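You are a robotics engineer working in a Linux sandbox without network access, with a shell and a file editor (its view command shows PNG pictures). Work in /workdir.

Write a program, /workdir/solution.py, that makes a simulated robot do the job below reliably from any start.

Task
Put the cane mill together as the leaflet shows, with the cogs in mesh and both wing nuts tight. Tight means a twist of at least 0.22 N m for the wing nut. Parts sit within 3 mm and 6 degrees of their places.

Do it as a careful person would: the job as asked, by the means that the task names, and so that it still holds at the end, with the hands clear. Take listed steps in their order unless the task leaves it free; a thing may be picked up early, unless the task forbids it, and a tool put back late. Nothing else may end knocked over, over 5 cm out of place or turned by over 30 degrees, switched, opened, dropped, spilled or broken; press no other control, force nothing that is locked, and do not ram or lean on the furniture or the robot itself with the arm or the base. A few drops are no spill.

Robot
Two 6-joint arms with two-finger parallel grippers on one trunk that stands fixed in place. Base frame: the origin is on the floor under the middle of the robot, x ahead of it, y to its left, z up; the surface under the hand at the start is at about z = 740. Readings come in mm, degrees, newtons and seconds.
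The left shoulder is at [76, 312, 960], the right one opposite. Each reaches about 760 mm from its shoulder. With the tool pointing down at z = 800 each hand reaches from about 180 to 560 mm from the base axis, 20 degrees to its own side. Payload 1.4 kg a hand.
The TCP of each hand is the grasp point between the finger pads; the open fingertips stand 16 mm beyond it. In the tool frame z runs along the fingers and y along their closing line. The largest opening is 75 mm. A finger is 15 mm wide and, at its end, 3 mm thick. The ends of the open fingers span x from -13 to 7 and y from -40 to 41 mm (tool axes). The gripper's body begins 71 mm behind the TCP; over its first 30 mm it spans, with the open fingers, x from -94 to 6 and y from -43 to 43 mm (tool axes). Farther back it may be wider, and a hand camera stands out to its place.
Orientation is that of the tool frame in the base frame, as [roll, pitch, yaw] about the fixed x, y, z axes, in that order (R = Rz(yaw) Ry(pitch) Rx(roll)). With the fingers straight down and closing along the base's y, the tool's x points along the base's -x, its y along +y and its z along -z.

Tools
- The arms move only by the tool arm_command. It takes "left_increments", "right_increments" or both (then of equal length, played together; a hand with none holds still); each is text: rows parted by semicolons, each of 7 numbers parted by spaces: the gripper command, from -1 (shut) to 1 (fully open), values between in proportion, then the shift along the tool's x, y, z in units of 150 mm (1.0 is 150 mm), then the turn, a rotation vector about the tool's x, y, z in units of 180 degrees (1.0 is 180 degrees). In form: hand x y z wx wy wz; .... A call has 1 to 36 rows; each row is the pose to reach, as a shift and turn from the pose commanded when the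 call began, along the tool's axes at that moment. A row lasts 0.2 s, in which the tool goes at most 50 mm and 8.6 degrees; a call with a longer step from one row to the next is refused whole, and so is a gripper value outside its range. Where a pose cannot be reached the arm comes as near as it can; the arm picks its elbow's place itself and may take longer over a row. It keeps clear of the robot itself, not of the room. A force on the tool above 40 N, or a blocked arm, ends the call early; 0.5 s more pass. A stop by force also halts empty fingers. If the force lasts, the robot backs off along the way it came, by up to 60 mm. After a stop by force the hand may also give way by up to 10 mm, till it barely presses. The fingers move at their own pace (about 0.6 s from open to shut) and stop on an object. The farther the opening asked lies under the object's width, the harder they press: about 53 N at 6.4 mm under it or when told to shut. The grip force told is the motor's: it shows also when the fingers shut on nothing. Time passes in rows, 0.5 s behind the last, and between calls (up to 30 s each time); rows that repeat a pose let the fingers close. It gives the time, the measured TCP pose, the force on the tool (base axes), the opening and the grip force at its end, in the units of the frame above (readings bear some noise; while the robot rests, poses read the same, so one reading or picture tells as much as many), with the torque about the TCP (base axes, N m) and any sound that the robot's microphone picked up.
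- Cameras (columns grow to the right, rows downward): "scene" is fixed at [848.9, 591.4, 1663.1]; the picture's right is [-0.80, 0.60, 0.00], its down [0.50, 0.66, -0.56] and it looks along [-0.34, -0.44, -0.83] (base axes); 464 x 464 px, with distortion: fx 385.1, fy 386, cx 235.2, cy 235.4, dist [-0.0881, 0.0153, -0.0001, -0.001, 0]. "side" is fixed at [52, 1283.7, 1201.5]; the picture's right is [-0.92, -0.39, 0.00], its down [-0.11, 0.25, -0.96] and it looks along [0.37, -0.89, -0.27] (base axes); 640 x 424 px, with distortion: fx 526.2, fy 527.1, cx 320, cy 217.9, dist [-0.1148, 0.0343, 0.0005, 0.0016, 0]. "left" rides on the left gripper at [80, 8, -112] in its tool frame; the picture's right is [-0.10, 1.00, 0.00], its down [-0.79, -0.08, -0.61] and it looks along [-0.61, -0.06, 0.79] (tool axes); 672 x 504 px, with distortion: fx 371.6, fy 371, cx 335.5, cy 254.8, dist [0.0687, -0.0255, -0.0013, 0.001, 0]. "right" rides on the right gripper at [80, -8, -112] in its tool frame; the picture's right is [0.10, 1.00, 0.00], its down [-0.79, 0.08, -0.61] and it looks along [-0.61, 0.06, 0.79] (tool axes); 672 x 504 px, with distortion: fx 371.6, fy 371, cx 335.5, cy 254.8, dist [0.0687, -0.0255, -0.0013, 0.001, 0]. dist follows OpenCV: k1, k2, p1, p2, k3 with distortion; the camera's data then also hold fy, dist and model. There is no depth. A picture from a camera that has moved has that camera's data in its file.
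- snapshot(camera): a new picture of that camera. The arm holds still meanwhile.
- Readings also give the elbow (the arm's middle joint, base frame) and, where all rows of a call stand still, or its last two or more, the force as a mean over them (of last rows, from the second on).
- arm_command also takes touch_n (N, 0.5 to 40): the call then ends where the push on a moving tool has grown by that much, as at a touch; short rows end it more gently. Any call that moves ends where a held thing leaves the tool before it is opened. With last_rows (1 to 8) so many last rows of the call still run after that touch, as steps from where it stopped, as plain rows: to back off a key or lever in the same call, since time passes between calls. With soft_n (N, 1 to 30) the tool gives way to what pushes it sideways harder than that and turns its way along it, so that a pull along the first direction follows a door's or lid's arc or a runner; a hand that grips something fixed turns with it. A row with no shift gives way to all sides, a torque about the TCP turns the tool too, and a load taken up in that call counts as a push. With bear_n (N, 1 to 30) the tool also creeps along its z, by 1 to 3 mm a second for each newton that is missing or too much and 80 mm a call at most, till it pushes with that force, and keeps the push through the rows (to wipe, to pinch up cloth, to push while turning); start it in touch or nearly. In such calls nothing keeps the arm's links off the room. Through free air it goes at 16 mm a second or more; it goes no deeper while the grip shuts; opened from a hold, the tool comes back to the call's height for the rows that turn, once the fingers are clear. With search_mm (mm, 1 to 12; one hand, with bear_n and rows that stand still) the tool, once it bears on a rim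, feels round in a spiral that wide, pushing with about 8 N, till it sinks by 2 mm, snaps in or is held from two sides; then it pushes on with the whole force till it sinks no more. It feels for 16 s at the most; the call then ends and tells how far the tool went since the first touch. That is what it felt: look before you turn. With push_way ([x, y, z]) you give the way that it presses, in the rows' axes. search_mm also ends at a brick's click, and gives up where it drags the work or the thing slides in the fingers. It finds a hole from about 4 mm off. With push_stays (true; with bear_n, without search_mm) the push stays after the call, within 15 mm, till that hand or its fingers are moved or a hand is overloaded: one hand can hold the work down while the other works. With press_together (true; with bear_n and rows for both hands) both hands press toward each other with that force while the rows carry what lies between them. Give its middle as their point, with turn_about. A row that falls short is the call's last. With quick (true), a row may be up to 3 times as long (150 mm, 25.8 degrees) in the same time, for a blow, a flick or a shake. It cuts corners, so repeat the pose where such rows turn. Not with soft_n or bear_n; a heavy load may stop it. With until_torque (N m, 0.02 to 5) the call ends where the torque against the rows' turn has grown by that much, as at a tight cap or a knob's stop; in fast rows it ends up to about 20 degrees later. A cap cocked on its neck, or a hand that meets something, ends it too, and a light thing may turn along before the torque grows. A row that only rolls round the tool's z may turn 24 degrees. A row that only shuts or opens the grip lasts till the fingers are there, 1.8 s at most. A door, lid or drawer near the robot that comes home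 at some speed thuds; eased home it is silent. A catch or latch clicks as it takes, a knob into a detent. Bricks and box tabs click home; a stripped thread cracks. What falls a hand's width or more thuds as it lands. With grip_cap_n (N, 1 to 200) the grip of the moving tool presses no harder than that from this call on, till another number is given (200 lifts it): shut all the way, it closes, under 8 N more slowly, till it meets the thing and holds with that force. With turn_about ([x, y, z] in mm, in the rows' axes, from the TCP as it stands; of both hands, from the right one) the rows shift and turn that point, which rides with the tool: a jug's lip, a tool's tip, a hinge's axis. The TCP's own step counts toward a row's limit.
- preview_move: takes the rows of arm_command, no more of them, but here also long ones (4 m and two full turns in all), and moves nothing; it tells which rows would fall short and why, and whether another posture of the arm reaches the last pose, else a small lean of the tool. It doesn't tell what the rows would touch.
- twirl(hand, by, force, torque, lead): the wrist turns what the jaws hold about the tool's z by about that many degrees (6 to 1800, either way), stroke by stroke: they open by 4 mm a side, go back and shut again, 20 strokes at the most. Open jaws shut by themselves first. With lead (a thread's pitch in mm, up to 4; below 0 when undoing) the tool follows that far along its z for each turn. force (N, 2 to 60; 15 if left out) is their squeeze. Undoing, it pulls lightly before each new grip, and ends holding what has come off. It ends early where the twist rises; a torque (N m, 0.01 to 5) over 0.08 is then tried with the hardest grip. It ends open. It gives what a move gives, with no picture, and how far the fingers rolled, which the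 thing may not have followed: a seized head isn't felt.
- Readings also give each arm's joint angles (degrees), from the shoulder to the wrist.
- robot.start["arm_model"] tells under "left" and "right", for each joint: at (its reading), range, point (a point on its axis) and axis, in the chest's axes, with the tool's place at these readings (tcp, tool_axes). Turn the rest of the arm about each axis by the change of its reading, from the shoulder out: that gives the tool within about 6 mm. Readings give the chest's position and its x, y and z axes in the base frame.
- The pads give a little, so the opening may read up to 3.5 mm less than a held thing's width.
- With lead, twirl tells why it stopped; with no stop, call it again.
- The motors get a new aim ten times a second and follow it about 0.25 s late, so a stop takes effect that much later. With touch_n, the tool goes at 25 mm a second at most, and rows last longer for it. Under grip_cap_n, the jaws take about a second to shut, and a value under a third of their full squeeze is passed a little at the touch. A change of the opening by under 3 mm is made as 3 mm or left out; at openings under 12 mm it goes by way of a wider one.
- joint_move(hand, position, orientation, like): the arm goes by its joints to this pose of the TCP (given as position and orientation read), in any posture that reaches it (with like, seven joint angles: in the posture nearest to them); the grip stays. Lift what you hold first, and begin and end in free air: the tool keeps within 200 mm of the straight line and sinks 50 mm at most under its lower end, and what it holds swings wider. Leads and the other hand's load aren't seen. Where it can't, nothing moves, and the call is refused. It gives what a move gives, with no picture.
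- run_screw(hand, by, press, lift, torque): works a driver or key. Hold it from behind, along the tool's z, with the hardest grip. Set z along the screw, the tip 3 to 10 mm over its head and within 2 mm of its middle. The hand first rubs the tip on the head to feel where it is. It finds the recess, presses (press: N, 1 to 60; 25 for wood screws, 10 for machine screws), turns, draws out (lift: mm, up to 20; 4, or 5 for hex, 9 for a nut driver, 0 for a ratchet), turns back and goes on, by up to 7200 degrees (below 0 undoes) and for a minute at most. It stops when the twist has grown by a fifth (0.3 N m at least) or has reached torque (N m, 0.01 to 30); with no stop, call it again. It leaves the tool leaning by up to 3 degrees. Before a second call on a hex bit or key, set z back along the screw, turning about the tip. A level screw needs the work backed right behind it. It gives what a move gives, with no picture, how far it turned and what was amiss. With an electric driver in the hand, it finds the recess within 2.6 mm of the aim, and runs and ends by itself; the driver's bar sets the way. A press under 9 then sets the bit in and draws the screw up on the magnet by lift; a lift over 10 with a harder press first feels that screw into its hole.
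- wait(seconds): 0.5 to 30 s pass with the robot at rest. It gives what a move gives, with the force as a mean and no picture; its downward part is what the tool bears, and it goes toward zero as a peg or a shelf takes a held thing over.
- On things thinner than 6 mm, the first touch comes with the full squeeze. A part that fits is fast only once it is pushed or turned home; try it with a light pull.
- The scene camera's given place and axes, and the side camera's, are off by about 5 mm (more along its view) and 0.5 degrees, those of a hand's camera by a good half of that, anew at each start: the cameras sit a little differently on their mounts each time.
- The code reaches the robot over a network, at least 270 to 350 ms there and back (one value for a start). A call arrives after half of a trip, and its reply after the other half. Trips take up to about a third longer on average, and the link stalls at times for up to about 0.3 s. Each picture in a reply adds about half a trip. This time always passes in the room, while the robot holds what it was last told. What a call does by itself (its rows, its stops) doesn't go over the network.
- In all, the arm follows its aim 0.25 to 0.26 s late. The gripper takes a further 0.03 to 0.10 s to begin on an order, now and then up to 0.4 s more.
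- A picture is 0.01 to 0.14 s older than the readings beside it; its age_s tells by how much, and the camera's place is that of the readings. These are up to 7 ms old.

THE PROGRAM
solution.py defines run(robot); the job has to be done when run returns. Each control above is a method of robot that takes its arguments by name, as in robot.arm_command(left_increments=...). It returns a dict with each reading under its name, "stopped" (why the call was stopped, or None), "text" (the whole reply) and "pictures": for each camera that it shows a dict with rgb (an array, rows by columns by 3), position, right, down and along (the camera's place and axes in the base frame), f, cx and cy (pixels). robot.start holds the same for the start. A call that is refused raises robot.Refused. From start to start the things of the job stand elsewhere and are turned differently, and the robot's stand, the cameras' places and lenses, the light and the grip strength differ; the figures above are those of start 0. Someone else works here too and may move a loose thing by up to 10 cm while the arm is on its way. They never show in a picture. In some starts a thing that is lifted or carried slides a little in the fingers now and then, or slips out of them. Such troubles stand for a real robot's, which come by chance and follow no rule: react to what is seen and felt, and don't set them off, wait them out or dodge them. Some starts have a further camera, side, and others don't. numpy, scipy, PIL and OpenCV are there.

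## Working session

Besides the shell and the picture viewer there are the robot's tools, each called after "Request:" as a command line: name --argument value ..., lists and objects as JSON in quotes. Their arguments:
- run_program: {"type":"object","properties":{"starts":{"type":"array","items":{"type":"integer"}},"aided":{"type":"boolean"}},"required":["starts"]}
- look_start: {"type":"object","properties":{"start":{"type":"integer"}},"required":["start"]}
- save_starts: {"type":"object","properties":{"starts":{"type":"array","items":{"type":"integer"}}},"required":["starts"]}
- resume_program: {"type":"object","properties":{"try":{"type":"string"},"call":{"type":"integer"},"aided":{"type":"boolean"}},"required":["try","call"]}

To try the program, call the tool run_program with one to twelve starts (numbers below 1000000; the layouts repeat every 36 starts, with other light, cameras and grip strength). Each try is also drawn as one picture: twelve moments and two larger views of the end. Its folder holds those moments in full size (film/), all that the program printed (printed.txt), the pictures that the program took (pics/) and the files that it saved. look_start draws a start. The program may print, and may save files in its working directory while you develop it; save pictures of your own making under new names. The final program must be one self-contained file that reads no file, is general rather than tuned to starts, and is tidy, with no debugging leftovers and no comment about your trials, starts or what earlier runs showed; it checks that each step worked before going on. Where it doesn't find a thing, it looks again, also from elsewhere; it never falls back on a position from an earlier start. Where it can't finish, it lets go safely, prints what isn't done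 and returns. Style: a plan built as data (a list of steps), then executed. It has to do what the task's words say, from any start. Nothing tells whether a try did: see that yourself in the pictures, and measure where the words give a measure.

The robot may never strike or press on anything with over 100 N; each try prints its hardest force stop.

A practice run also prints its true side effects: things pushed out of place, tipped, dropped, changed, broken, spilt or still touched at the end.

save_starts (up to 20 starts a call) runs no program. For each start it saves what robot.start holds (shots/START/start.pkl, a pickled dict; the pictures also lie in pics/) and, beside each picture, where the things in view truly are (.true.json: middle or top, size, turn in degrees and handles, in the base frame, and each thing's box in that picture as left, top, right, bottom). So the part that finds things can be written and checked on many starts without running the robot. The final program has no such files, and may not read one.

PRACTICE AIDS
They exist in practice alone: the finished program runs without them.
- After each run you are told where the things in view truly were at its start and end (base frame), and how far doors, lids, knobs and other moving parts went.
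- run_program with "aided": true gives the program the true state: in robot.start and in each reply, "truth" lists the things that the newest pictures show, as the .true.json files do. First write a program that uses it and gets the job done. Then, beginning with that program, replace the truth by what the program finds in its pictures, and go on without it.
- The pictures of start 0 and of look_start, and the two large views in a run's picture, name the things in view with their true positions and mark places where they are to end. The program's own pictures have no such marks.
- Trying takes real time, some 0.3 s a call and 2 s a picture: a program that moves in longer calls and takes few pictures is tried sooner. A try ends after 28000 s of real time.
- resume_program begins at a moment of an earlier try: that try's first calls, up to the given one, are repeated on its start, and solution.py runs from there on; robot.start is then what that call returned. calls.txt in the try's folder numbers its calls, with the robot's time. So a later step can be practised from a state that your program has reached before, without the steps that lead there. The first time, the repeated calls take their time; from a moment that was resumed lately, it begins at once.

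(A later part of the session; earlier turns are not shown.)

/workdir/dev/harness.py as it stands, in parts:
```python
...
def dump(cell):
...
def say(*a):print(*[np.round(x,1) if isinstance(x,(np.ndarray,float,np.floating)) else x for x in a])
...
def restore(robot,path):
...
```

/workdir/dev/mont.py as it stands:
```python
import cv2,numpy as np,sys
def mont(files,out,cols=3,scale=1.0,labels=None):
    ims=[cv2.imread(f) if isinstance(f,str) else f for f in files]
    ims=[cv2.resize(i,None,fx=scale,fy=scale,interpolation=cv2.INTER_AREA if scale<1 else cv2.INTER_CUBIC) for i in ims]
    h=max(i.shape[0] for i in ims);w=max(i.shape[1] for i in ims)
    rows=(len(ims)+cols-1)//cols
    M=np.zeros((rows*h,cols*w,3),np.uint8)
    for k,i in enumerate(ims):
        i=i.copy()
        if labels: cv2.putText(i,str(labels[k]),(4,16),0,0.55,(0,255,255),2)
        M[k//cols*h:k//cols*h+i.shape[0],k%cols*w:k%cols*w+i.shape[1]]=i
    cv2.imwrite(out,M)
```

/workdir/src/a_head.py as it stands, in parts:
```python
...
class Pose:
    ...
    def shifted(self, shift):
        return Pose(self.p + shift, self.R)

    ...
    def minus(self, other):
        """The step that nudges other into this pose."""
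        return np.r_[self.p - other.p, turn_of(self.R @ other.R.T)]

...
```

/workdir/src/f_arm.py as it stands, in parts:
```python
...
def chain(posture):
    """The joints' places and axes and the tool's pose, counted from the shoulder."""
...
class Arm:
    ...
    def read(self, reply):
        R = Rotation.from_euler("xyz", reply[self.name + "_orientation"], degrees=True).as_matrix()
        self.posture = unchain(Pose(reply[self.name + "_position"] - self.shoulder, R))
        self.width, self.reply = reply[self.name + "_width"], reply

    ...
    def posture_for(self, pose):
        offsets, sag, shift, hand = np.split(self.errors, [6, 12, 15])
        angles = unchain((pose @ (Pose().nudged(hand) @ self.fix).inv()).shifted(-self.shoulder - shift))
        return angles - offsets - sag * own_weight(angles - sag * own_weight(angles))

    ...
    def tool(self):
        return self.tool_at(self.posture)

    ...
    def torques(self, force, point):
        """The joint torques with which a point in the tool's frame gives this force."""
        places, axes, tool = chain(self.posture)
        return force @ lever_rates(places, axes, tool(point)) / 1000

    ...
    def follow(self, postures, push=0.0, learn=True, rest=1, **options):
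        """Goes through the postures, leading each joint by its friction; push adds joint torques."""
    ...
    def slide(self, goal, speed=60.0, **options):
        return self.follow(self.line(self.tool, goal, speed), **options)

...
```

```bash
cd /workdir; cat src/d_vision.py src/e_fit.py src/g_find.py
```

```text
# ---------------------------------------------------------------------------------- pictures

def sample(image, uv):
    """The image's values at the places uv (any shape that ends in 2)."""
    flat = np.asarray(uv, np.float32).reshape(-1, 2)
    width = 1024
    grid = np.resize(flat, (len(flat) // width + 1, width, 2))
    values = cv2.remap(image, grid, None, cv2.INTER_LINEAR, borderMode=cv2.BORDER_REPLICATE)
    return values.reshape(-1, *image.shape[2:])[:len(flat)].reshape(uv.shape[:-1] + image.shape[2:])


class View:
    """A picture, its lens and the pose of its camera (x right, y down, z along)."""

    def __init__(self, picture):
        self.rgb = np.asarray(picture["rgb"])
        self.focal = vec(picture["f"], picture.get("fy", picture["f"]))
        self.centre = vec(picture["cx"], picture["cy"])
        self.dist = np.array(picture.get("dist", np.zeros(5)), float)
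        u, _, v = np.linalg.svd(np.array([picture["right"], picture["down"], picture["along"]], float).T)
        self.pose = Pose(picture["position"], u @ v)
        self.size = vec(*self.rgb.shape[1::-1])
        self.screens, self.table_tint = [], None

    @property
    @functools.lru_cache(3)
    def light(self):
        return cv2.GaussianBlur(self.rgb.astype(np.float32) ** 2 / 255, (0, 0), 0.6)

    def project(self, points):
        """Pixels and depths of points."""
        local = (points - self.pose.p) @ self.pose.R
        depth = local[..., 2]
        x, y = np.moveaxis(np.clip(local[..., :2] / np.maximum(depth, 1)[..., None], -1.3, 1.3), -1, 0)
        k1, k2, p1, p2, k3 = self.dist
        r2 = x * x + y * y
        gain = 1 + r2 * (k1 + r2 * (k2 + r2 * k3))
        uv = np.stack([x * gain + 2 * p1 * x * y + p2 * (r2 + 2 * x * x),
                       y * gain + p1 * (r2 + 2 * y * y) + 2 * p2 * x * y], -1)
        return uv * self.focal + self.centre, depth

    def rays(self, uv):
        """Unit directions through pixels."""
        lens = np.array([[self.focal[0], 0, self.centre[0]], [0, self.focal[1], self.centre[1]], [0, 0, 1]])
        flat = cv2.undistortPoints(np.asarray(uv, float).reshape(-1, 1, 2), lens, self.dist)[:, 0]
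        rays = np.c_[flat, np.ones(len(flat))] @ self.pose.R.T
        return rays / np.linalg.norm(rays, axis=1, keepdims=True)

    def on_level(self, uv, z):
        rays = self.rays(uv)
        return self.pose.p + rays * ((z - self.pose.p[2]) / np.minimum(rays[:, 2], -1e-3))[:, None]

    def frames(self, points, margin=4):
        uv, depth = self.project(points)
        return (depth > 20) & (uv > margin).all(-1) & (uv < self.size - 1 - margin).all(-1)

    def shows(self, points, things=()):
        """Which points are in the picture and hidden neither by the things nor by a hand."""
        seen = self.frames(points)
        covers = [(thing.model, thing.pose, -0.25) for thing in things]
        for model, pose, grown in covers + [(m, self.pose @ p, g) for m, p, g in self.screens]:
            if seen.any():
                back = pose.inv()
                seen[seen] = ~model.hides(back(self.pose.p), back(points[seen]), grown)
        return seen

    def across(self, points, tangents):
        """Pixels of edge points, the edges' normals in the picture and the foreshortening."""
        uv, depth = self.project(points)
        along = self.project(points + 0.1 * tangents)[0] - uv
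        length = np.maximum(np.linalg.norm(along, axis=-1, keepdims=True), 1e-9)
        return uv, along[..., ::-1] / length * (1, -1), length[..., 0] * depth * 10 / self.focal[0]

    def edge_profiles(self, uv, normals, reach):
        """The strength of an edge at each half pixel within reach of the places uv."""
        offsets = np.arange(-reach - 1, reach + 1.01, 0.5)
        sideways = normals[:, ::-1] * (1, -1)
        grid = (uv[:, None, None] + offsets[:, None, None] * normals[:, None, None]
                + vec(-2, -1, 0, 1, 2)[:, None] * sideways[:, None, None])
        lines = sample(self.light, grid).mean(2)
        slope = (lines[:, 4:] - lines[:, :-4]) * 0.25 + (lines[:, 3:-1] - lines[:, 1:-3]) * 0.5
        colour = slope - slope.mean(2, keepdims=True)
        tone = np.sqrt(255 * lines.mean((1, 2)) + 64)[:, None]
        gain = 765 / (tone * np.sqrt(tone + 6))
        return offsets[2:-2], gain * np.sqrt((slope ** 2).mean(2) + 4 * (colour ** 2).mean(2))

    @functools.lru_cache(6)
    def edge_layers(self):
        """For six directions of the normal, how surely (up to 255) each pixel lies on an edge."""
        tone = np.sqrt(255 * cv2.blur(self.light.mean(2), (5, 5)) + 64)
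        slopes = np.array([cv2.Sobel(self.light, -1, *order, ksize=3, scale=1 / 8) for order in ((1, 0), (0, 1))])
        slopes = 2 * slopes - slopes.mean(3, keepdims=True)
        slopes *= (765 / (tone * np.sqrt(tone + 6)))[..., None]
        xx, xy, yy = ((slopes[i] * slopes[j]).mean(2) for i, j in ((0, 0), (0, 1), (1, 1)))
        layers = []
        for c, s in [rot_z(30 * k)[:2, 0].tolist() for k in range(6)]:
            across = c * c * xx + 2 * c * s * xy + s * s * yy
            layers.append(np.uint8(255 * (across / (xx + yy + 1e-3)) ** 2 * saturate(np.sqrt(np.abs(across)))))
        return layers

    @functools.lru_cache(4)
    def edge_maps(self, blur):
        """The same for an edge within blur pixels."""
        square = np.ones((2 * (blur // 2) + 1,) * 2, np.uint8)
        return np.array([cv2.GaussianBlur(cv2.dilate(layer, square), (0, 0), 0.5 * blur) for layer in self.edge_layers()])

    @functools.lru_cache(3)
    def tints(self):
        """Each pixel's redness, blueness and brightness, as logarithms against the bare table."""
        red, green, blue = cv2.split(0.5 * cv2.log(self.light + 0.25))
        tints = np.dstack([red - green, blue - green, green])
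        if self.table_tint is None:
            spots = np.array(list(itertools.product(range(280, 840, 12), range(-560, 560, 12), [TABLE])), float)
            table = sample(tints, self.project(spots[self.shows(spots)])[0])
            table = table[(np.abs(table[:, :2] - (0.08, -0.12)) < (0.16, 0.25)).all(1)]
            self.table_tint = np.median(table, axis=0) if len(table) > 20 else np.float32([0.08, -0.12, 2])
        return tints - self.table_tint

    @functools.lru_cache(6)
    def likeness(self, kind):
        """From 0 to 1, how much each pixel has the colour of this kind of thing."""
        inside = [np.minimum(tint - low, high - tint) / soft
                  for tint, (low, high), soft in zip(cv2.split(self.tints()), COLOURS[kind], (0.08, 0.08, 0.25))]
        return np.clip(0.5 + np.min(inside, 0), 0, 1) * (self.bores() if kind == "wing nut" else 1)

    def bores(self):
        """From 0 to 1, how surely each pixel is near a dark spot with bright pixels all round it."""
        tone, line = self.tints()[..., 2], np.ones((1, 23), np.uint8)
        slant = np.eye(17, dtype=np.uint8)
        closed = [cv2.morphologyEx(tone, cv2.MORPH_CLOSE, np.ascontiguousarray(element))
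                  for element in (line, line.T, slant, slant[::-1])]
        depth = cv2.GaussianBlur(np.min(closed, 0) - tone, (0, 0), 1.0)
        return cv2.dilate(np.clip((depth - 0.35) / 0.4, 0, 1), cv2.getStructuringElement(cv2.MORPH_ELLIPSE, (15, 15)))


class Thing:
    """A part or fixture: its kind, its model and where it is believed to be."""

    def __init__(self, kind, pose, model=None):
        self.kind, self.pose, self.model = kind, pose, model or MODELS[kind]
        self.fitted = False


def visible_edges(view, thing, scene):
    """The thing's edge points that the view shows, with tangents and weights, in its own frame."""
    points, tangents, weights = thing.model.edges(thing.pose.inv()(view.pose.p))
    keep = weights > 0
    others = [other for other in scene if other is not thing]
    keep[keep] = view.shows(thing.pose(points[keep]), [thing] + others)
    return points[keep], tangents[keep], weights[keep]


def visible_faces(view, thing, scene):
    """Points of the thing's body that the view shows, in its own frame."""
    points = thing.model.paint
    return points[view.shows(thing.pose(points), [other for other in scene if other is not thing])]


def saturate(strength):
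    return strength ** 2 / (strength ** 2 + 4.0 ** 2)


def match_edges(view, points, tangents, reach):
    """For model edge points, the likeliest picture edge: normals, offsets and confidences."""
    uv, normals, length = view.across(points, tangents)
    offsets, strength = view.edge_profiles(uv, normals, np.ceil(reach * 2 + 1))
    before, here, after = strength[:, :-2], strength[:, 1:-1], strength[:, 2:]
    peak = (here >= before) & (here > after)
    places = offsets[1:-1] + 0.25 * np.clip((before - after) / np.minimum(before - 2 * here + after, -1e-6), -1, 1)
    merit = peak * saturate(here) * here ** 0.25 * np.exp(-0.5 * (places / reach) ** 2)
    best = np.arange(len(uv)), merit.argmax(1)
    return uv, normals, places[best], peak[best] * saturate(here[best]) * np.minimum(1, 1.5 * length)


def edge_slopes(view, points, normals):
    """How many pixels each edge point moves across its edge per mm along the base's axes."""
    uv = view.project(points)[0]
    return np.stack([np.einsum("ij,ij->i", view.project(points + 0.05 * axis)[0] - uv, normals)
                     for axis in np.eye(3)], 1) / 0.05


def step_slopes(slopes, points, pivot):
    """The same for a step (shift, turn) of a pose at the pivot."""
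    return np.c_[slopes, np.cross(points - pivot, slopes) * np.pi / 180]


# ----------------------------------------------------------------------------------- fitting

def loose(*sigmas, axes=np.eye(3)):
    """The spread of a pose: how far it may shift along, and turn about, each of the axes."""
    return (np.kron(np.eye(2), axes) * sigmas)[:, np.flatnonzero(sigmas)]


def fit(views, things, scene, spreads, reaches):
    """Moves the views and things that have a spread until the things' edges meet the pictures'.

    Returns how much the pictures told about each of them, as an information matrix of its step.
    """
    starts = {owner: owner.pose for owner in spreads}
    columns = {owner: slice(6 * k, 6 * k + 6) for k, owner in enumerate(spreads)}
    basis = block_diag(*spreads.values())
    amounts, edges = np.zeros(basis.shape[1]), {}
    for count, reach in enumerate(reaches):
        told, pull = np.zeros((len(basis), len(basis))), np.zeros(len(basis))
        for view, thing in itertools.product(views, things):
            if count % 3 == 0:
                edges[view, thing] = visible_edges(view, thing, scene)
            points, tangents, weights = edges[view, thing]
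            if len(points) < 4:
                continue
            points = thing.pose(points)
            _, normals, offsets, trust = match_edges(view, points, tangents @ thing.pose.R.T, reach)
            slopes, rates = edge_slopes(view, points, normals), np.zeros((len(points), len(basis)))
            for owner, sense in ((thing, 1), (view, -1)):
                if owner in spreads:
                    rates[:, columns[owner]] = sense * step_slopes(slopes, points, owner.pose.p)
            weights = weights * trust / (1 + (offsets / (0.6 * reach)) ** 2) ** 2 / 0.8 ** 2
            told += rates.T @ (rates * weights[:, None])
            pull += rates.T @ (weights * offsets)
        amounts += np.linalg.solve(basis.T @ told @ basis + np.eye(len(amounts)), basis.T @ pull - amounts)
        for owner in spreads:
            owner.pose = starts[owner].nudged((basis @ amounts)[columns[owner]])
    return {owner: told[part, part] for owner, part in columns.items()}


def edge_support(views, thing, scene):
    """The share of the thing's visible edges that the pictures confirm, and how many there are."""
    met = total = 0.0
    for view in views:
        points, tangents, weights = visible_edges(view, thing, scene)
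        if len(points):
            _, _, offsets, trust = match_edges(view, thing.pose(points), tangents @ thing.pose.R.T, 1.0)
            met += weights @ (trust * np.exp(-0.5 * (offsets / 0.8) ** 2))
            total += weights.sum()
    return met / (total + 3), total


def stepped_pixels(view, thing, points, steps):
    """Where points of the thing come to lie in the picture after each of the small steps."""
    points = thing.pose(points)
    pixels = view.project(points)[0]
    return [np.clip(pixels[:, k] + 0.5 + steps @ step_slopes(
        edge_slopes(view, points, np.eye(2)[[k] * len(points)]), points, thing.pose.p).T,
        0, view.size[k] - 1).astype(int) for k in (1, 0)]


def step_scores(views, thing, scene, steps, blur):
    """For each step of the thing, how well the pictures show its edges and its colour."""
    edges, colours, edge_count, colour_count = np.zeros(len(steps)), np.zeros(len(steps)), 3.0, 3.0
    for view in views:
        points, tangents, weights = visible_edges(view, thing, scene)
        if len(points) < 4:
            continue
        some = slice(None, None, len(points) // 120 + 1)
        points, tangents, weights = points[some], tangents[some], weights[some] * some.step
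        normals = view.across(thing.pose(points), tangents @ thing.pose.R.T)[1]
        layers = np.round(np.arctan2(normals[:, 1], normals[:, 0]) * 6 / np.pi).astype(int) % 6
        edges += view.edge_maps(blur)[(layers, *stepped_pixels(view, thing, points, steps))] @ weights
        edge_count += weights.sum()
        points = visible_faces(view, thing, scene)
        if len(points):
            colours += view.likeness(thing.kind)[tuple(stepped_pixels(view, thing, points, steps))].sum(1)
            colour_count += len(points)
    return edges / 255 / edge_count + 0.5 * colours / colour_count


def search(views, thing, scene, scope, blurs):
    """Tries many poses within the scope, more narrowly each round; returns the best score."""
    dice = np.random.default_rng(0)
    count = 60 * scope.shape[1] ** 2
    for blur in blurs:
        steps = np.vstack([np.zeros(6), dice.uniform(-1, 1, (count, scope.shape[1])) @ scope.T])
        scores = step_scores(views, thing, scene, steps * (blur / blurs[0]) ** 1.3, blur)
        thing.pose = thing.pose.nudged(steps[scores.argmax()] * (blur / blurs[0]) ** 1.3)
    return scores.max()


# ------------------------------------------------------------------------ finding the things

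LONG = 55.0     # a body of a greater radius shows its direction by its colour alone


def colour_peaks(views, kind, stance, scene):
    """Poses in this stance, likeliest first, at which the views show the kind's colour and outline."""
    body = MODELS[kind].body
    middle = stance(body.middle)
    level, spacing = (middle[2], 3.0) if body.radius < 200 else (TABLE + 10, 6.0)
    grid = np.stack(np.meshgrid(np.arange(200, 960, spacing), np.arange(-700, 700, spacing), [level], indexing="ij"), -1)
    votes, counts = np.zeros((2, grid.size // 3), np.float32)
    for view in views:
        seen = view.shows(grid.reshape(-1, 3), scene)
        votes[seen] += sample(view.likeness(kind), view.project(grid.reshape(-1, 3)[seen])[0]) - 0.3
        counts += seen
    votes = (votes / (counts + 0.3)).reshape(grid.shape[:2])
    steps = np.arange(-int(body.radius / spacing) - 7, int(body.radius / spacing) + 8) * spacing
    patch = np.stack(np.meshgrid(steps + middle[0], steps + middle[1], [level], indexing="ij"), -1).reshape(-1, 3)
    yaws = np.arange(0, 180, 4 if body.radius > 200 else 8 if body.radius > LONG else 180)
    turned, matches = [stance.turned_about(middle, rot_z(yaw)) for yaw in yaws], []
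    for pose in turned:
        gaps = body.gaps(pose.inv()(patch)).reshape(len(steps), -1)
        inside, round_about = gaps < 1, (gaps > 7) & (gaps < 20)
        stencil = inside / inside.sum() - 0.4 * round_about / round_about.sum()
        matches.append(cv2.filter2D(votes, -1, stencil, borderType=cv2.BORDER_CONSTANT))
    best, which = np.max(matches, 0), np.argmax(matches, 0)
    peaks = np.argwhere((best > 0.08) & (best == cv2.dilate(best, np.ones((7, 7), np.uint8))))
    return [turned[which[i, j]].shifted((grid[i, j, 0] - middle) * (1, 1, 0))
            for i, j in sorted(peaks, key=lambda peak: -best[tuple(peak)])]


def colour_share(view, thing, scene):
    points = thing.pose(visible_faces(view, thing, scene))
    return sample(view.likeness(thing.kind), view.project(points)[0]).sum() / (len(points) + 1) if len(points) else 0.0


def pin_down(view, thing, scene, shift, swing):
    """Fits a resting thing that is within so many mm and degrees; returns how well the view confirms it."""
    pixels = shift * view.focal[0] / norm(thing.pose(thing.model.middle) - view.pose.p)
    blurs = [blur for blur in (10, 6, 4, 2) if blur < max(0.4 * pixels, 5)]
    start, middle, count, tries = thing.pose, thing.pose(thing.model.body.middle), int(swing / 16) + 1, []
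    for spin in swing * (2 * spread(count) - 1):
        thing.pose = start.turned_about(middle, rot_z(spin))
        tries.append((search([view], thing, scene, loose(shift, shift, 0, 0, 0, swing / count), blurs), thing.pose))
    thing.pose = max(tries, key=lambda found: found[0])[1]
    fit([view], [thing], scene, {thing: loose(3, 3, 1.5, 0.3, 0.3, 0.3 * swing / count)}, (3, 2, 2, 1.5, 1, 1))
    support, count = edge_support([view], thing, scene)
    return support * min(1.0, count / 25) + 0.4 * min(0.0, colour_share(view, thing, scene) - 0.6)


def detect(views, kind, stance, scene, count):
    """Up to so many things of this kind that rest in this stance and are not in the scene yet."""
    found, body = [], MODELS[kind].body
    period = PERIODS.get(kind, 0) if abs(stance.R[2, 2]) > 0.99 else 360
    spins = (0, 180) if body.radius > LONG and period == 360 else (0,)
    for pose in colour_peaks(views, kind, stance, scene)[:2 * count + 4]:
        others, middle = scene + found, pose(body.middle)
        if any(other.model.gaps(other.pose.inv()([middle]))[0] < 5 for other in others):
            continue
        ranked = sorted(views, key=lambda view: -visibility(view, Thing(kind, pose), others))[:1 + len(spins)]
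        tries = [[Thing(kind, pose.turned_about(middle, rot_z(spin))) for _ in ranked] for spin in spins]
        for things in tries:
            for view, thing in zip(ranked, things):
                thing.support = pin_down(view, thing, others, min(4 + body.radius / 3, 20),
                                         12 if body.radius > LONG else period / 2)
        things = max(tries, key=lambda things: sum(thing.support for thing in things))
        best = max(things, key=lambda thing: thing.support - 0.12 * things.index(thing))
        if best.support > 0.33:
            found.append(best)
        if sum(thing.support > 0.55 for thing in found) == count:
            break
    return sorted(found, key=lambda thing: -thing.support)[:count]


def visibility(view, thing, scene):
    """How well the view shows the thing: all of it matters more than nearness."""
    share = len(visible_faces(view, thing, scene)) / len(thing.model.paint)
    return share ** 3 * view.frames(thing.pose(thing.model.corners)).mean() ** 2 / norm(thing.pose.p - view.pose.p) ** 2
```

```bash
cd /workdir; cat src/i_survey.py src/j_grasp.py; cat dev/harness.py; cat solution.py; cat dev/lib.py
```

```text
# -------------------------------------------------------------------------- the first survey

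def rough_bed(views):
    """The bed's pose, from the green that the views show at the height of its top."""
    spacing = 3.0
    xs, ys = np.arange(200, 900, spacing), np.arange(-450, 450, spacing)
    grid = np.stack([*np.meshgrid(xs, ys, indexing="ij"), np.full((len(xs), len(ys)), TABLE + BED_HEIGHT)], -1)
    votes = np.zeros(grid.shape[:2], np.float32)
    for view in views:
        seen = view.shows(grid.reshape(-1, 3)).reshape(votes.shape)
        votes += seen * (sample(view.likeness("bed"), view.project(grid)[0]) - 0.4)
    patch = np.stack(np.meshgrid(*[np.arange(-60, 61) * spacing] * 2, [-1.0], indexing="ij"), -1).reshape(-1, 3)
    found = []
    for yaw in np.arange(-140, -39, 2.0):
        gaps = MODELS["bed"].gaps(patch @ rot_z(yaw)).reshape(121, 121)
        stencil = (1.0 * (gaps < 0) - 0.5 * ((gaps > 6) & (gaps < 24))).astype(np.float32)
        match = cv2.filter2D(votes, -1, stencil / (gaps < 0).sum(), borderType=cv2.BORDER_CONSTANT)
        found.append((match.max(), *grid[np.unravel_index(match.argmax(), match.shape)], yaw))
    score, *place = max(found)
    return upright(*place), score


def sight_bed(view):
    """The bed's pose in the camera's frame and how exactly the view tells it, or None."""
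    rough = rough_bed([view])[0]
    for along in (0, -25, -50, -75, 25, 50):
        bed = Thing("bed", rough @ upright(along, 0, 0))
        scope = np.c_[loose(14, 14, 0, 5, 5, 4), np.r_[0.06 * (bed.pose.p - view.pose.p), 0, 0, 0]]
        search([view], bed, [], scope, (10, 10, 6, 6, 4, 4))
        fit([view], [bed], [], {bed: loose(6, 6, 6, 3, 3, 2)}, (5, 4, 4, 3, 3, 2))
        told = fit([view], [bed], [], {bed: loose(6, 6, 6, 3, 3, 2)}, (3, 2, 1.5, 1, 1, 1))[bed]
        support, count = edge_support([view], bed, [])
        if support > 0.7 and count > 100:
            return view.pose.inv() @ bed.pose, told
    return None


def calibrate(arms, sightings, bed):
    """Finds both arms' errors and the bed's pose from sightings (arm, posture, seen pose, told)."""
    size = len(USUAL_ERRORS)

    def unpack(amounts):
        errors = {arm: USUAL_ERRORS + ERROR_SIZES * amounts[k * size:][:size] for k, arm in enumerate(arms)}
        return errors, bed.nudged(loose(30, 30, 0, 0, 0, 5) @ amounts[-3:])

    weights = []
    for arm, posture, _, told in sightings:
        places, axes, _ = chain(posture)
        play = np.vstack([np.radians(lever_rates(places + arm.shoulder, axes, bed.p)), axes.T]) * PLAY
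        doubt = 4 * np.linalg.inv(told + 1e-3 * np.eye(6)) + play @ play.T + np.diag([0.1] * 3 + [0.002] * 3)
        weights.append(np.linalg.inv(np.linalg.cholesky(doubt)))

    def misses(amounts):
        errors, pose = unpack(amounts)
        found = [weight @ (arm.tool_at(posture, errors[arm]) @ arm.mount @ seen).minus(pose)
                 for (arm, posture, seen, _), weight in zip(sightings, weights)]
        return np.concatenate([miss / (1 + (miss / 3) ** 2) ** 0.25 for miss in found] + [amounts])

    best = least_squares(misses, np.zeros(len(arms) * size + 3), ftol=1e-4)
    errors, pose = unpack(best.x)
    for arm in arms:
        arm.errors = errors[arm]
    return pose


def get_bearings(cell):
    """Finds the bed and, by looking at it from several sides, the errors of both arms."""
    unknown = Model(box((280, 900), (-650, 650), (0, 155)), box((680, 950), (-350, 450), (0, 290)))
    cell.things = [Thing("unknown", Pose((0, 0, TABLE)), unknown)]
    for arm in cell.arms.values():
        arm.find_mount(View(cell.robot.start["pictures"][arm.name]))
        if arm.tool.p[2] < TABLE + 200:
            arm.travel([arm.posture + (0, -12, 0, 12, 0, 0)])
        cell.park(arm)
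    pose, score = rough_bed([View(picture) for picture in cell.robot.start["pictures"].values()])
    if score < 0.3:
        pose = upright(500, 0, TABLE + BED_HEIGHT, -90)
    sightings, views = [], []
    for arm in cell.arms.values():
        count = 0
        for distance, pitch, swing, aside in ((360, 5, 15, 0), (260, 25, -20, 0), (270, 12, 50, 0), (380, 10, 0, 90),
                                              (380, 10, 0, -90), (300, 20, 20, 0), (300, 0, -10, 0)):
            view = cell.face(arm, pose((aside, -30, 0)), distance, pitch, swing * arm.side)
            views.append((arm, view, arm.posture))
            sighting = sight_bed(view)
            if sighting:
                sightings.append((arm, arm.posture, *sighting))
                pose = calibrate(list(cell.arms.values()), sightings, pose)
                count += 1
            if count == 3:
                break
        else:
            raise Trouble("the bed is not to be seen")
        for ahead, aside, pitch in ((700, 330, 22), (600, 370, 12), (500, 300, 4), (400, 380, -5), (340, 300, -10)):
            views.append((arm, cell.face(arm, vec(ahead, aside * arm.side, TABLE), 360, pitch), arm.posture))
        cell.park(arm)
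    for arm, view, posture in views:
        view.pose = arm.tool_at(posture) @ arm.mount
    cell.bed = Thing("bed", pose)
    cell.things = [cell.bed]
    return [view for _, view, _ in views]


# What lies on the table, in the order in which it is looked for: kind, number, height of its foot.
STOCK = (("side roller", 3, 6), ("post", 2, 0), ("beam", 1, 0), ("guide", 1, 0), ("crank", 1, 0), ("grip", 1, 0),
         ("strainer", 1, 0), ("bush", 6, 0), ("wing nut", 2, 0))


def sort_rollers(cell, views):
    """Tells the drive roller by the longer end of its shaft, and finds the rack under the rollers."""
    rollers, end = cell.loose("side roller"), Model(Round(5.5, 118, 145, weights=(0, 1, 0)))

    def length(roller):
        supports = []
        for view in sorted(views, key=lambda view: -visibility(view, Thing("end", roller.pose, end), cell.things))[:3]:
            thing = Thing("side roller", roller.pose)
            pin_down(view, thing, [other for other in cell.things if other is not roller], 6, 15)
            thing = Thing("end", thing.pose, end)
            fit([view], [thing], [], {thing: loose(1, 1, 0, 0, 0, 0)}, (2, 1.5, 1))
            supports.append(edge_support([view], thing, [])[0])
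        return np.mean(supports)

    drive = max(rollers, key=length)
    drive.kind, drive.model = "drive roller", MODELS["drive roller"]
    places = np.array([roller.pose.p[:2] for roller in rollers])
    along = np.linalg.svd(places - places.mean(0))[2][0]
    cell.things.append(Thing("rack", upright(*places.mean(0), TABLE, np.degrees(np.arctan2(*along[::-1])))))


def survey(cell):
    """Finds the bed and all the parts, looking from more places while any is missing."""
    views = get_bearings(cell)
    cell.things += [Thing("leaflet", pose) for pose in colour_peaks(views, "leaflet", upright(0, 0, TABLE), cell.things)[:1]]
    for kind, count, foot in STOCK:
        cell.things += detect(views, kind, upright(0, 0, TABLE + foot), cell.things, count - len(cell.loose(kind)))
        if len(cell.loose(kind)) < count:
            raise Trouble(f"a {kind} is not to be seen")
    sort_rollers(cell, views)


# ---------------------------------------------------------------------------- taking a thing

TIP, PAD = (0, 0, 9), (-3, 0, 1)        # places between the fingers, in the tool's frame
SQUARE = (0, 90, 180, 270)


class Grip(NamedTuple):
    """A way to hold an upright thing: its point lies at the pad, across the width."""
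    point: tuple
    width: float
    pad: tuple
    headings: tuple = None      # of the hand in the thing's frame; any for round things
    cost: float = 0.0


GRIPS = {
    "bush": [Grip((0, 0, 17), 28, TIP)],
    "side roller": [Grip((0, 0, 106), 12, PAD)],
    "drive roller": [Grip((0, 0, 110), 12, PAD)],
    "post": [Grip((0, 0, 66), 30, PAD, SQUARE)],
    "beam": [Grip((0, 0, 11), 44, TIP, (0, 180))],
    "guide": [Grip((0, 0, 52), 66, TIP, (90, 270)), Grip((0, 0, 52), 14, TIP, (0, 180))],
    "strainer": [Grip((0, 0, 20), 44, TIP)],
    "crank": [Grip((0, 0, 14), 26, TIP, (0, 180)), Grip((0, 0, 22), 26, TIP, (90, 270), 3)],
    "grip": [Grip((0, 0, 30), 25, PAD)],
    "wing nut": [Grip((0, 0, 11), 16.4, TIP, (0, 180))],
}
WEIGHTS = {}


class Hold(NamedTuple):
    """A plan for one hand to carry a thing: the tool in the thing's frame, and where it goes."""
    arm: Arm
    tool: Pose
    width: float
    goal: Pose
    cost: float


def gape(width, spare):
    return min(75.0, width + 2 * spare)


def plan_hold(cell, arm, thing, goal, rise, let_go):
    """The best way for this arm to take the thing and lower it from rise to let_go mm over the goal."""
    @functools.lru_cache(None)
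    def tool_at(placed, grip, pitch, heading):
        R = aimed(heading, pitch)
        place = goal.shifted(UP * let_go) if placed else thing.pose
        return Pose(place(grip.point) - R @ grip.pad, R)

    @functools.lru_cache(None)
    def strain(placed, *way):
        heights = (0, rise + 15 - let_go) if placed else (0, 45)
        room = min(arm.room(tool_at(placed, *way).shifted(UP * height)) for height in heights)
        posture = arm.posture_for(tool_at(placed, *way))
        return np.inf if room < 1 else 30 / (room + 1) + abs(posture[5]) / 40 + abs(posture[4]) / 25

    @functools.lru_cache(None)
    def squeeze(placed, grip, *way):
        postures = [arm.posture_for(tool_at(placed, grip, *way).shifted(UP * height)) for height in (0, 12, 25, 45)]
        gap = cell.clearances(arm, postures, gape(grip.width, 4 if placed else 8), ignore=[thing], tips=False).min()
        return np.inf if gap < 1.5 else 24 / min(gap, 12) - 2

    ways = []
    for grip, pitch in itertools.product(GRIPS[thing.kind], np.arange(-20, 71, 5)):
        headings = np.arange(-120, 121, 10) if grip.headings is None else wrap(np.add(grip.headings, thing.pose.yaw))
        period = PERIODS.get(thing.kind)
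        spins = np.arange(-180, 180, 10) if period is None else np.arange(0, 360, period) + goal.yaw - thing.pose.yaw
        for heading in headings:
            first = strain(False, grip, pitch, heading)
            for spin in wrap(spins) if first < np.inf else ():
                cost = first + strain(True, grip, pitch, wrap(heading + spin)) + abs(pitch) / 12 + abs(spin) / 90
                ways += [(cost + grip.cost, grip, pitch, heading, spin)] * int(cost < np.inf)
    best = None
    for cost, grip, pitch, heading, spin in sorted(ways, key=lambda way: way[0]):
        if best and cost > best.cost:
            break
        cost += squeeze(False, grip, pitch, heading)
        if cost < (best.cost if best else np.inf):
            cost += squeeze(True, grip, pitch, wrap(heading + spin))
        if cost < (best.cost if best else np.inf):
            best = Hold(arm, thing.pose.inv() @ tool_at(False, grip, pitch, heading), grip.width,
                        Pose(goal.p, rot_z(thing.pose.yaw + spin)), cost)
    return best


def take(cell, thing, hold):
    """Goes over the thing, looks at it from near, grips it and lifts it."""
    arm = hold.arm
    others = [other for other in cell.things if other is not thing]
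    cell.go(arm, (thing.pose @ hold.tool).shifted(UP * 60), opening=gape(hold.width, 14), rest=2)
    view = arm.snapshot()
    support = pin_down(view, thing, others, 8, 8 * (thing.kind in PERIODS))
    if support < 0.3:
        raise Trouble(f"the {thing.kind} is not where it was")
    arm.slide((thing.pose @ hold.tool).shifted(UP * 25), rest=2)
    view = arm.snapshot()
    fit([view], [thing], others, {thing: loose(2, 2, 2, 0.2, 0.2, 2 * (thing.kind in PERIODS))}, (4, 3, 2, 1.5, 1, 1))
    arm.grip(gape(hold.width, 8))
    arm.slide(thing.pose @ hold.tool, 40)
    arm.settle(thing.pose @ hold.tool, 0.6)
    before = arm.tool
    arm.grip(0)
    if abs(arm.width - hold.width + 1) > 3.5:
        raise Trouble(f"the fingers missed the {thing.kind}")
    arm.held, arm.weight = thing, WEIGHTS.get(thing.kind, 0.0)
    arm.grasp = before.inv() @ thing.pose
    arm.grasp.p[1] -= arm.grasp(hold.tool.p)[1]
    arm.slide(arm.tool.shifted(UP * 45), 40, rest=2)


"""logging around the source pieces; exec'd into the solution namespace"""
import time,pickle,traceback,sys
LOG=[];T0=time.time()
_send,_snap=Arm.send,Arm.snapshot
def send(self,commands,opening=None,**o):
    q0=self.posture;r=_send(self,commands,opening,**o)
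    p=self.reply;n=self.name
    LOG.append(dict(k='move',arm=n,t=p['t'],rows=len(commands),q0=q0,q=self.posture,sent=self.sent,ways=self.ways.copy(),bias=self.bias.copy(),band=self.band.copy(),width=self.width,held=self.held and self.held.kind,tool=self.tool.p,toolR=self.tool.R,
      force=p.get(n+'_mean force',p[n+'_wrist_force']),moment=p[n+'_moment'],text=p['text'].split('chest axes')[-1].partition('\n')[2],caller=[f.name for f in traceback.extract_stack(limit=5)[:-1]],call=self.robot.n))
    for k in p:
        if 'reach' in k or 'sound' in k or 'heard' in k: print('!!',k,p[k])
    if r:print('stopped',r)
    return r
def snapshot(self):
    v=_snap(self)
    for e in [e for e in LOG if 'view' in e][:-20]:freeze(e)
    LOG.append(dict(k='view',arm=self.name,view=v,q=self.posture,width=self.width,call=self.robot.n,t=self.reply['t'],mount=(self.mount.p,self.mount.R),p0=(v.pose.p,v.pose.R),caller=[f.name for f in traceback.extract_stack(limit=5)[:-1]]));return v
def freeze(e):
    v=e.pop('view');e.update(p=v.pose.p,R=v.pose.R,things=getattr(v,'things',None))
Arm.send,Arm.snapshot=send,snapshot
class Counted:
    def __init__(s,r):s.r=r;s.n=0;s.start=r.start;s.Refused=r.Refused
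    def __getattr__(s,k):
        f=getattr(s.r,k)
        def g(**a):
            s.n+=1;return f(**a)
        return g
def dump(cell):
    out=[]
    for e in LOG:
        e=dict(e)
        if 'view' in e:freeze(e)
        out.append(e)
    pickle.dump(dict(log=out,arms={n:dict(errors=a.errors) for n,a in cell.arms.items()},things=[(t.kind,t.pose.p,t.pose.R) for t in cell.things],bed=cell.bed and (cell.bed.pose.p,cell.bed.pose.R)),open('log.pkl','wb'))
    print('real',round(time.time()-T0),'cpu',round(time.process_time()),'MB',__import__('resource').getrusage(0).ru_maxrss//1000)

_fit=fit
def fit(views,things,scene,spreads,reaches):
    r=_fit(views,things,scene,spreads,reaches)
    for v in views:
        d=dict(getattr(v,'td',{}));d.update({id(t):(t.kind,t.pose.p,t.pose.R) for t in things});v.td=d;v.things=list(d.values())
    return r
def say(*a):print(*[np.round(x,1) if isinstance(x,(np.ndarray,float,np.floating)) else x for x in a])
def _pk(v):return ('P',v.p,v.R) if isinstance(v,Pose) else v
def _up(v):return Pose(v[1],v[2]) if isinstance(v,tuple) and v and isinstance(v[0],str) and v[0]=='P' else v
def save(cell,name,**more):
    T=cell.things;A={n:{k:_pk(v) for k,v in a.__dict__.items() if k not in('robot','reply','held')}|{'held':T.index(a.held) if a.held else None} for n,a in cell.arms.items()}
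    pickle.dump(dict(call=cell.robot.n,things=[{k:_pk(v) for k,v in t.__dict__.items() if k!='model' and not isinstance(v,Thing)} for t in T],arms=A,more={k:_pk(v) for k,v in more.items()}),open(f'cp_{name}.pkl','wb'))
def restore(robot,path):
    S=pickle.load(open(glob.glob(path)[0],'rb'));robot=Counted(robot);robot.n=S['call'];c=Cell.__new__(Cell);c.robot=robot;c.dice=np.random.default_rng(1);c.things=[];c.arms={}
    for d in S['things']:
        t=Thing(d['kind'],None);t.__dict__.update({k:_up(v) for k,v in d.items()});c.things.append(t)
    c.bed=c.things[0]
    for n,d in S['arms'].items():
        a=c.arms[n]=Arm.__new__(Arm);a.__dict__.update({k:_up(v) for k,v in d.items()});a.robot=robot;a.held=None if d['held'] is None else c.things[d['held']];a.read(robot.start)
    return c,{k:_up(v) for k,v in S['more'].items()}
exec(open('/workdir/dev/lib.py').read());exec(open('/workdir/dev/harness.py').read())
def run(robot):
    cell,M=restore(robot,'/workdir/runs/013_start4/cp_over.pkl')
    try:
        arm=cell.arms['left'];B=cell.bed.pose;goal=M['goal']
        aim=lambda z,d=(0,0):goal.shifted(B.R@vec(*d,z))@arm.grasp.inv()
        at=lambda:np.r_[B.R.T@((arm.tool@arm.grasp).p-goal.p),B.R.T@(arm.tool@arm.grasp).minus(goal)[3:]]
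        for k,(n,d) in enumerate(((3,(0,0)),(3,(2,0)),(6,(0,-2)),(6,(-2,0)))):
            arm.slide(aim(20,d),20);arm.slide(aim(12,d),10,learn=False);a=at();t0=arm.reply['t']
            arm.send([arm.sent]*2,bear_n=n,search_mm=5,push_way=list(-arm.tool.R[2]));say(n,a,at(),arm.reply['t']-t0)
            print([l for l in arm.reply['text'].split('\n') if not l.startswith(('left_','right_','chest','t:'))],arm.reply['left_wrist_force'])
            arm.sent,arm.ways=arm.posture.copy(),np.zeros(6)
            arm.slide(aim(22),20,learn=False);say('   up',at(),'lead',arm.sent-arm.posture)
    finally: dump(cell)
"""loads the source pieces as one namespace"""
import glob,sys,os
os.environ.setdefault('OPENBLAS_NUM_THREADS','1')
for _f in sorted(glob.glob('/workdir/src/[a-y]_*.py')): exec(compile(open(_f).read(),_f,'exec'),globals())
sys.path.insert(0,'/workdir/dev')
import pickle
from mont import mont
np.set_printoptions(suppress=True,linewidth=200,precision=2)
def overlay(view,things,scene=None,s=2,crop=None,cols=None,pad=25,size=None):
    allp=[]
    for t in things:
        p,tn,w=visible_edges(view,t,scene or things)
        allp.append(view.project(t.pose(p))[0])
    if crop=='auto':
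        a=np.vstack(allp) if sum(map(len,allp)) else np.array([[300,200.]]);c=(a.min(0)+a.max(0))/2;r=(a.max(0)-a.min(0)).max()/2+pad;crop=(c[0]-r,c[1]-r,c[0]+r,c[1]+r)
    x0,y0,x1,y1=crop or (0,0,*view.size)
    if size: s=size/(x1-x0)
    M=np.array([[s,0,-x0*s],[0,s,-y0*s]],float)
    im=cv2.warpAffine(np.ascontiguousarray(view.rgb[:,:,::-1]),M,(int(round((x1-x0)*s)),int(round((y1-y0)*s))),flags=cv2.INTER_CUBIC)
    for k,uv in enumerate(allp):
        for u in uv: cv2.circle(im,tuple(int(v) for v in (u-[x0,y0])*s*16),16,(cols or [(255,0,255),(255,255,0),(0,255,255)])[k%len(cols or 'abc')],-1,cv2.LINE_AA,4)
    return im
def dimfit(views,build,D,free,cams=None,reaches=(4,3,2,1.5,1,1,.8,.8),prior=3.0,camsig=(1,.2),verbose=True,poses=None):
    """build(D)->list of things (or build(D,i) per view); fits D[free] and camera poses"""
    P0=[v.pose for v in views];D0=dict(D);n=len(free);nc=len(views) if cams else 0
    for reach in reaches:
        T=build(D);Td=[build({**D,k:D[k]+1e-3}) for k in free]
        H=np.zeros((n+6*nc,)*2);g=np.zeros(n+6*nc);res=[]
        for i,v in enumerate(views):
            Ti=T[i] if isinstance(T[0],list) else T;Tdi=[x[i] if isinstance(T[0],list) else x for x in Td]
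            for j,t in enumerate(Ti):
                if getattr(t,'passive',False):continue
                p,tn,w=t.model.edges(t.pose.inv()(v.pose.p));k=w>0;P=t.pose(p);k[k]=v.shows(P[k],Ti)
                if k.sum()<3:continue
                uv,nn,off,conf=match_edges(v,P[k],tn[k]@t.pose.R.T,reach);sl=edge_slopes(v,P[k],nn)
                J=np.zeros((k.sum(),n+6*nc))
                for a,x in enumerate(Tdi):
                    p2=x[j].pose(x[j].model.edges(x[j].pose.inv()(v.pose.p))[0])
                    if len(p2)==len(P):
                        d=(p2[k]-P[k])/1e-3
                        if len(d) and abs(d).max()<20:J[:,a]=(d*sl).sum(1)
                if cams:J[:,n+6*i:n+6*i+6]=-step_slopes(sl,P[k],v.pose.p)
                W=w[k]*conf/(1+(off/(0.5*reach))**2)**2/0.5**2
                H+=J.T@(J*W[:,None]);g+=J.T@(W*off);res.append(off[conf>.5])
        pw=np.r_[np.full(n,prior**-2.),np.tile([camsig[0]**-2.]*3+[camsig[1]**-2.]*3,nc)]
        e=np.r_[[D[k]-D0[k] for k in free],np.ravel([v.pose.minus(p) for v,p in zip(views,P0)][:nc])]
        H+=np.diag(pw);d=np.linalg.solve(H,g-pw*e)
        for a,k in enumerate(free):D[k]+=d[a]
        for i in range(nc):views[i].pose=views[i].pose.nudged(d[n+6*i:n+6*i+6])
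    sd=np.sqrt(np.diag(np.linalg.inv(H)))
    if verbose:print('med|res|',np.median(abs(np.concatenate(res))).round(3),' '.join(f'{k}={D[k]:.2f}({s:.2f})' for k,s in zip(free,sd)))
    return D
import json
def load(run):
    d=glob.glob(f'/workdir/runs/{run}')[0];D=pickle.load(open(d+'/log.pkl','rb'));D['dir']=d
    D['views']=[e for e in D['log'] if e['k']=='view'];D['moves']=[e for e in D['log'] if e['k']=='move']
    fs=sorted((f for f in glob.glob(d+'/pics/*.png') if not os.path.basename(f).startswith('000') and ('left' in f or 'right' in f)),key=lambda f:int(os.path.basename(f).split('_')[0]))
    for e,f in zip(D['views'],fs):e['file']=f
    return D
def getview(D,e):
    f=e['file'];p=json.load(open(f[:-3]+'json'));p['rgb']=cv2.imread(f)[:,:,::-1]
    v=View(p);v.pose=Pose(e['p'],e['R']);v.screens=[(hand_model(round(e['width'])),Pose(*e['mount']).inv(),1.5)];return v
def things_of(L): return [Thing(k,Pose(p,R)) for k,p,R in L if k in MODELS]
NAMES={'brass bush':'bush','long drive roller':'drive roller','side roller':'side roller','mill post':'post','green top beam':'beam','cane guide':'guide','juice strainer':'strainer','red crank':'crank','crank grip':'grip'}
def truth(s,bed=None):
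    T=json.load(open(f'/workdir/shots/{s%36}/pics/000_scene.true.json'));T=T.get('things',T);out=[]
    W=(bed@upright(520,40,774,-90).inv()) if bed else Pose()
    for t in T:
        k=NAMES[t['name']];p=upright(*t['centre'][:2],t['foot_top_z'][0],t['yaw'])
        if k=='crank':p=p@upright(-57.5,0,0)
        out.append(Thing(k,W@p))
    R=[t for t in out if t.kind=='drive roller']
    if R: out.append(Thing('rack',R[0].pose@upright(0,0,-6,90)))
    return out
def survey_views(D):
    V=[]
    for e in D['views']:
        v=getview(D,e)
        if abs(v.on_level([[336,120]],774)[0][1])>220:V.append(v)
    return V
```

View /workdir/start0/pics/000_scene.png

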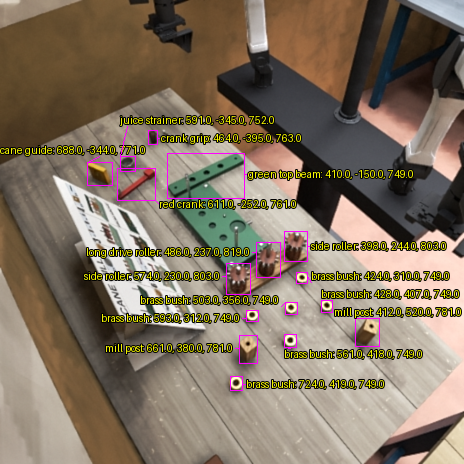

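```bash
cd /workdir; cat runs/014_start4/printed.txt | cut -c1-600; cat > solution.py <<'EOF'
exec(open('/workdir/dev/lib.py').read());exec(open('/workdir/dev/harness.py').read())
def extra(r): return [l for l in r['text'].split('\n') if not l.startswith(('left_','right_','chest','t:'))]
def run(robot):
    cell,M=restore(robot,'/workdir/runs/013_start4/cp_over.pkl')
    try:
        arm=cell.arms['left'];B=cell.bed.pose;goal=M['goal'];robot=cell.robot
        aim=lambda z,d=(0,0):goal.shifted(B.R@vec(*d,z))@arm.grasp.inv()
        at=lambda:np.r_[B.R.T@((arm.tool@arm.grasp).p-goal.p),B.R.T@(arm.tool@arm.grasp).minus(goal)[3:]]
        print(chain(arm.sent)[2].p+arm.shoulder, arm.reply['left_position'])
        for rows in ('-1 0 0 0 0 0 0','-1 0 0 -5 0 0 0','-1 -4 0 0 0 0 0'):
            r=robot.preview_move(left_increments=rows);print(r['text'][:900],list(r.keys()))
        for k,d in enumerate(((0,0),(1.5,0),(-1.5,0),(0,1.5),(0,-1.5),(3,0),(0,3))):
            arm.slide(aim(20,d),20);arm.slide(aim(12,d),10,learn=False,rest=2);a=at();t0=time.time()
            q=arm.posture_for(aim(10,a[:2]));out=[]
            for F in (2,5,10):
                arm.follow([q]*4,push=arm.torques(-F*UP,arm.grasp.p),learn=False,rest=2);out.append(at()[:3])
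            say(d,a,*out,at()[3:],arm.reply['left_wrist_force'],time.time()-t0)
            arm.follow([q]*3,learn=False)
            arm.slide(aim(22,d),20,learn=False)
    finally: dump(cell)
EOF
```

```text
3 [-1.5 -3.  12.9 -0.5  0.3 -0.1] [2.4 1.  6.1 0.1 1.4 0.3] 19.2
["left joints allow a turn about the tool's z of: [120.0, -110.0]", 'the left tool went since the first touch: [0.3, -0.3, 0.3]'] [2.4, -0.1, 7.3]
   up [ 2.  -0.3  8.2  1.2  0.6  0.3] lead [ 0.7 -2.  -1.6  4.4  1.6  1. ]
3 [ 2.1 -0.5  7.   0.8  0.8  0.3] [ 2.8 -0.7  7.2  3.  -0.1  0.4] 18.1
["left joints allow a turn about the tool's z of: [120.0, -110.0]", 'the left tool went since the first touch: [-0.5, 0.2, 0.2]'] [4.7, -0.1, 4.3]
   up [ 11.9 -15.7  23.5  -3.9  -2.7  -1.1] lead [ 0.9  0.7 -1.7  0.2 -2.8  1. ]
6 [ 3.7 -9.3 13.2 -1.3 -0.9 -0.3] [12.  -6.7 11.4  5.8 -1.1  0. ] 18.5
["left joints allow a turn about the tool's z of: [130.0, -110.0]", 'the left tool went since the first touch: [2.4, -3.4, -0.1]'] [4.1, 1.6, 8.0]
   up [  5.7 -15.8  11.7  -2.3  -0.   -0.6] lead [ 1.7  0.9 -4.9  1.9 -1.7  1.7]
6 [  0.9 -10.8   9.8  -0.9   0.2  -0.5] [  0.1 -15.8  10.3  -0.5   1.3  -0.3] 17.1
["left joints allow a turn about the tool's z of: [120.0, -110.0]", 'the left tool went since the first touch: [-4.4, 0.8, 0.2]'] [-4.0, 1.0, 5.2]
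   up [-14.7   4.2  11.1  -1.2   1.8  -0.6] lead [-0.1 -1.4 -0.5 -0.1 -0.3 -0.4]
real 327 cpu 1 MB 101
```

Request:
resume_program --try "013_start4" --call 52

```text
start 4: the program ran to its end; ended at 228 s after 52 calls; force stops 0; side effects: yd mill bush4 is still touched; picture: runs/015_start4/film.png
truly, at the start (base frame, mm): brass bush middle [409.0, 351.0, 749.0], turned -99.0 degrees; brass bush middle [527.0, 360.0, 749.0], turned -101.0 degrees; brass bush middle [621.0, 356.0, 749.0], turned -74.0 degrees; brass bush middle [402.0, 412.0, 749.0], turned -64.0 degrees; brass bush middle [457.0, 397.0, 749.0], turned -107.0 degrees; brass bush middle [560.0, 429.0, 749.0], turned -62.0 degrees; long drive roller middle [549.0, 258.0, 819.0], turned -75.0 degrees; side roller middle [464.0, 235.0, 803.0], turned -75.0 degrees; side roller middle [634.0, 280.0, 803.0], turned -75.0 degrees; mill post middle [474.0, 482.0, 781.0], turned -95.0 degrees; mill post middle [570.0, 497.0, 781.0], turned -116.0 degrees; green top beam middle [531.0, -147.0, 749.0], turned 3.0 degrees; cane guide middle [702.0, -256.0, 771.0], turned -67.0 degrees; juice strainer middle [578.0, -287.0, 752.0], turned -64.0 degrees; red crank middle [550.0, -217.0, 761.0], turned 1.0 degrees; crank grip middle [428.0, -364.0, 763.0], turned -104.0 degrees
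truly, at the end (base frame, mm): brass bush middle [409.0, 351.0, 749.0], turned -99.0 degrees; brass bush middle [527.0, 360.0, 749.0], turned -101.0 degrees; brass bush middle [621.0, 356.0, 749.0], turned -74.0 degrees; brass bush middle [522.0, 39.0, 795.0], turned -113.0 degrees; brass bush middle [457.0, 397.0, 749.0], turned -107.0 degrees; brass bush middle [560.0, 429.0, 749.0], turned -62.0 degrees; long drive roller middle [549.0, 258.0, 819.0], turned -75.0 degrees; side roller middle [464.0, 235.0, 803.0], turned -75.0 degrees; side roller middle [634.0, 280.0, 803.0], turned -75.0 degrees; mill post middle [474.0, 482.0, 781.0], turned -95.0 degrees; mill post middle [570.0, 497.0, 781.0], turned -116.0 degrees; green top beam middle [531.0, -147.0, 749.0], turned 3.0 degrees; cane guide middle [702.0, -256.0, 771.0], turned -67.0 degrees; juice strainer middle [578.0, -287.0, 752.0], turned -64.0 degrees; red crank middle [550.0, -217.0, 761.0], turned 1.0 degrees; crank grip middle [428.0, -364.0, 763.0], turned -104.0 degrees
[515.71  29.82 802.53] [513.9, 32.7, 808.8]
every row is in reach ['stopped', 'text', 'every row is in reach', 'pictures']
left hand would fall short: row 1 (row 1: joint 4 at its end (1 is at the shoulder); short by 521.0 mm and 0.0 degrees; no clear posture reaches the last pose from here) ['stopped', 'text', 'left hand would fall short', 'pictures']
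left hand would fall short: row 1 (row 1: the arm can't take that pose from this posture; short by 574.0 mm and 0.0 degrees; no clear posture reaches the last pose from here) ['stopped', 'text', 'left hand would fall short', 'pictures']
(0, 0) [-1.  -2.4 13.2 -0.4  0.2 -0.1] [-1.  -3.4 12.5] [-2.8 -3.2 10.4] [-0.7 -4.7  9. ] [-0.5  0.1 -0.1] [-1.7, 1.3, 9.7] 13.4
(1.5, 0) [-1.7 -3.  11.3 -0.5  0.3  0.1] [-1.8 -2.4 12.6] [-1.1 -4.   9.9] [-2.9 -3.3  8.6] [-0.2  0.1  0.1] [-1.0, 0.9, 11.4] 11.8
(-1.5, 0) [ 0.6  3.1 12.9  0.5 -0.3 -0. ] [ 0.9  3.1 10.8] [ 1.9  3.1 12. ] [0.6 2.4 8.6] [-0.3 -0.  -0.1] [-1.9, 1.1, 11.0] 13.4
(0, 1.5) [ 1.5  5.4 13.3  0.8 -0.3  0.1] [ 2.2  6.6 11. ] [ 1.9  7.1 10.1] [ 2.   6.5 10.1] [ 0.3 -0.2 -0. ] [-0.5, 0.2, 5.9] 13.2
(0, -1.5) [ 0.1 -1.7 11.2  0.1  0.  -0.1] [ 0.7 -0.9  9.2] [-0.7  0.   6.7] [ 0.1 -1.6  6.7] [0.2 0.1 0.1] [2.5, 0.0, 0.3] 13.9
(3, 0) [ 1.6 -0.2  9.5 -0.1  0.2  0.1] [-1.1  0.6  7.3] [ 0.5 -1.2  4.8] [ 0.9 -0.9  5.8] [-0.2  0.3  0. ] [3.6, -1.1, 2.5] 13.4
(0, 3) [-1.9  1.   6.7 -0.2  0.1 -0.1] [-2.1  1.2  7.4] [-0.8 -0.8  4.7] [-2.4  0.9  5.7] [-0.2  0.  -0.1] [4.8, -2.4, 3.8] 10.9
real 196 cpu 1 MB 101
```

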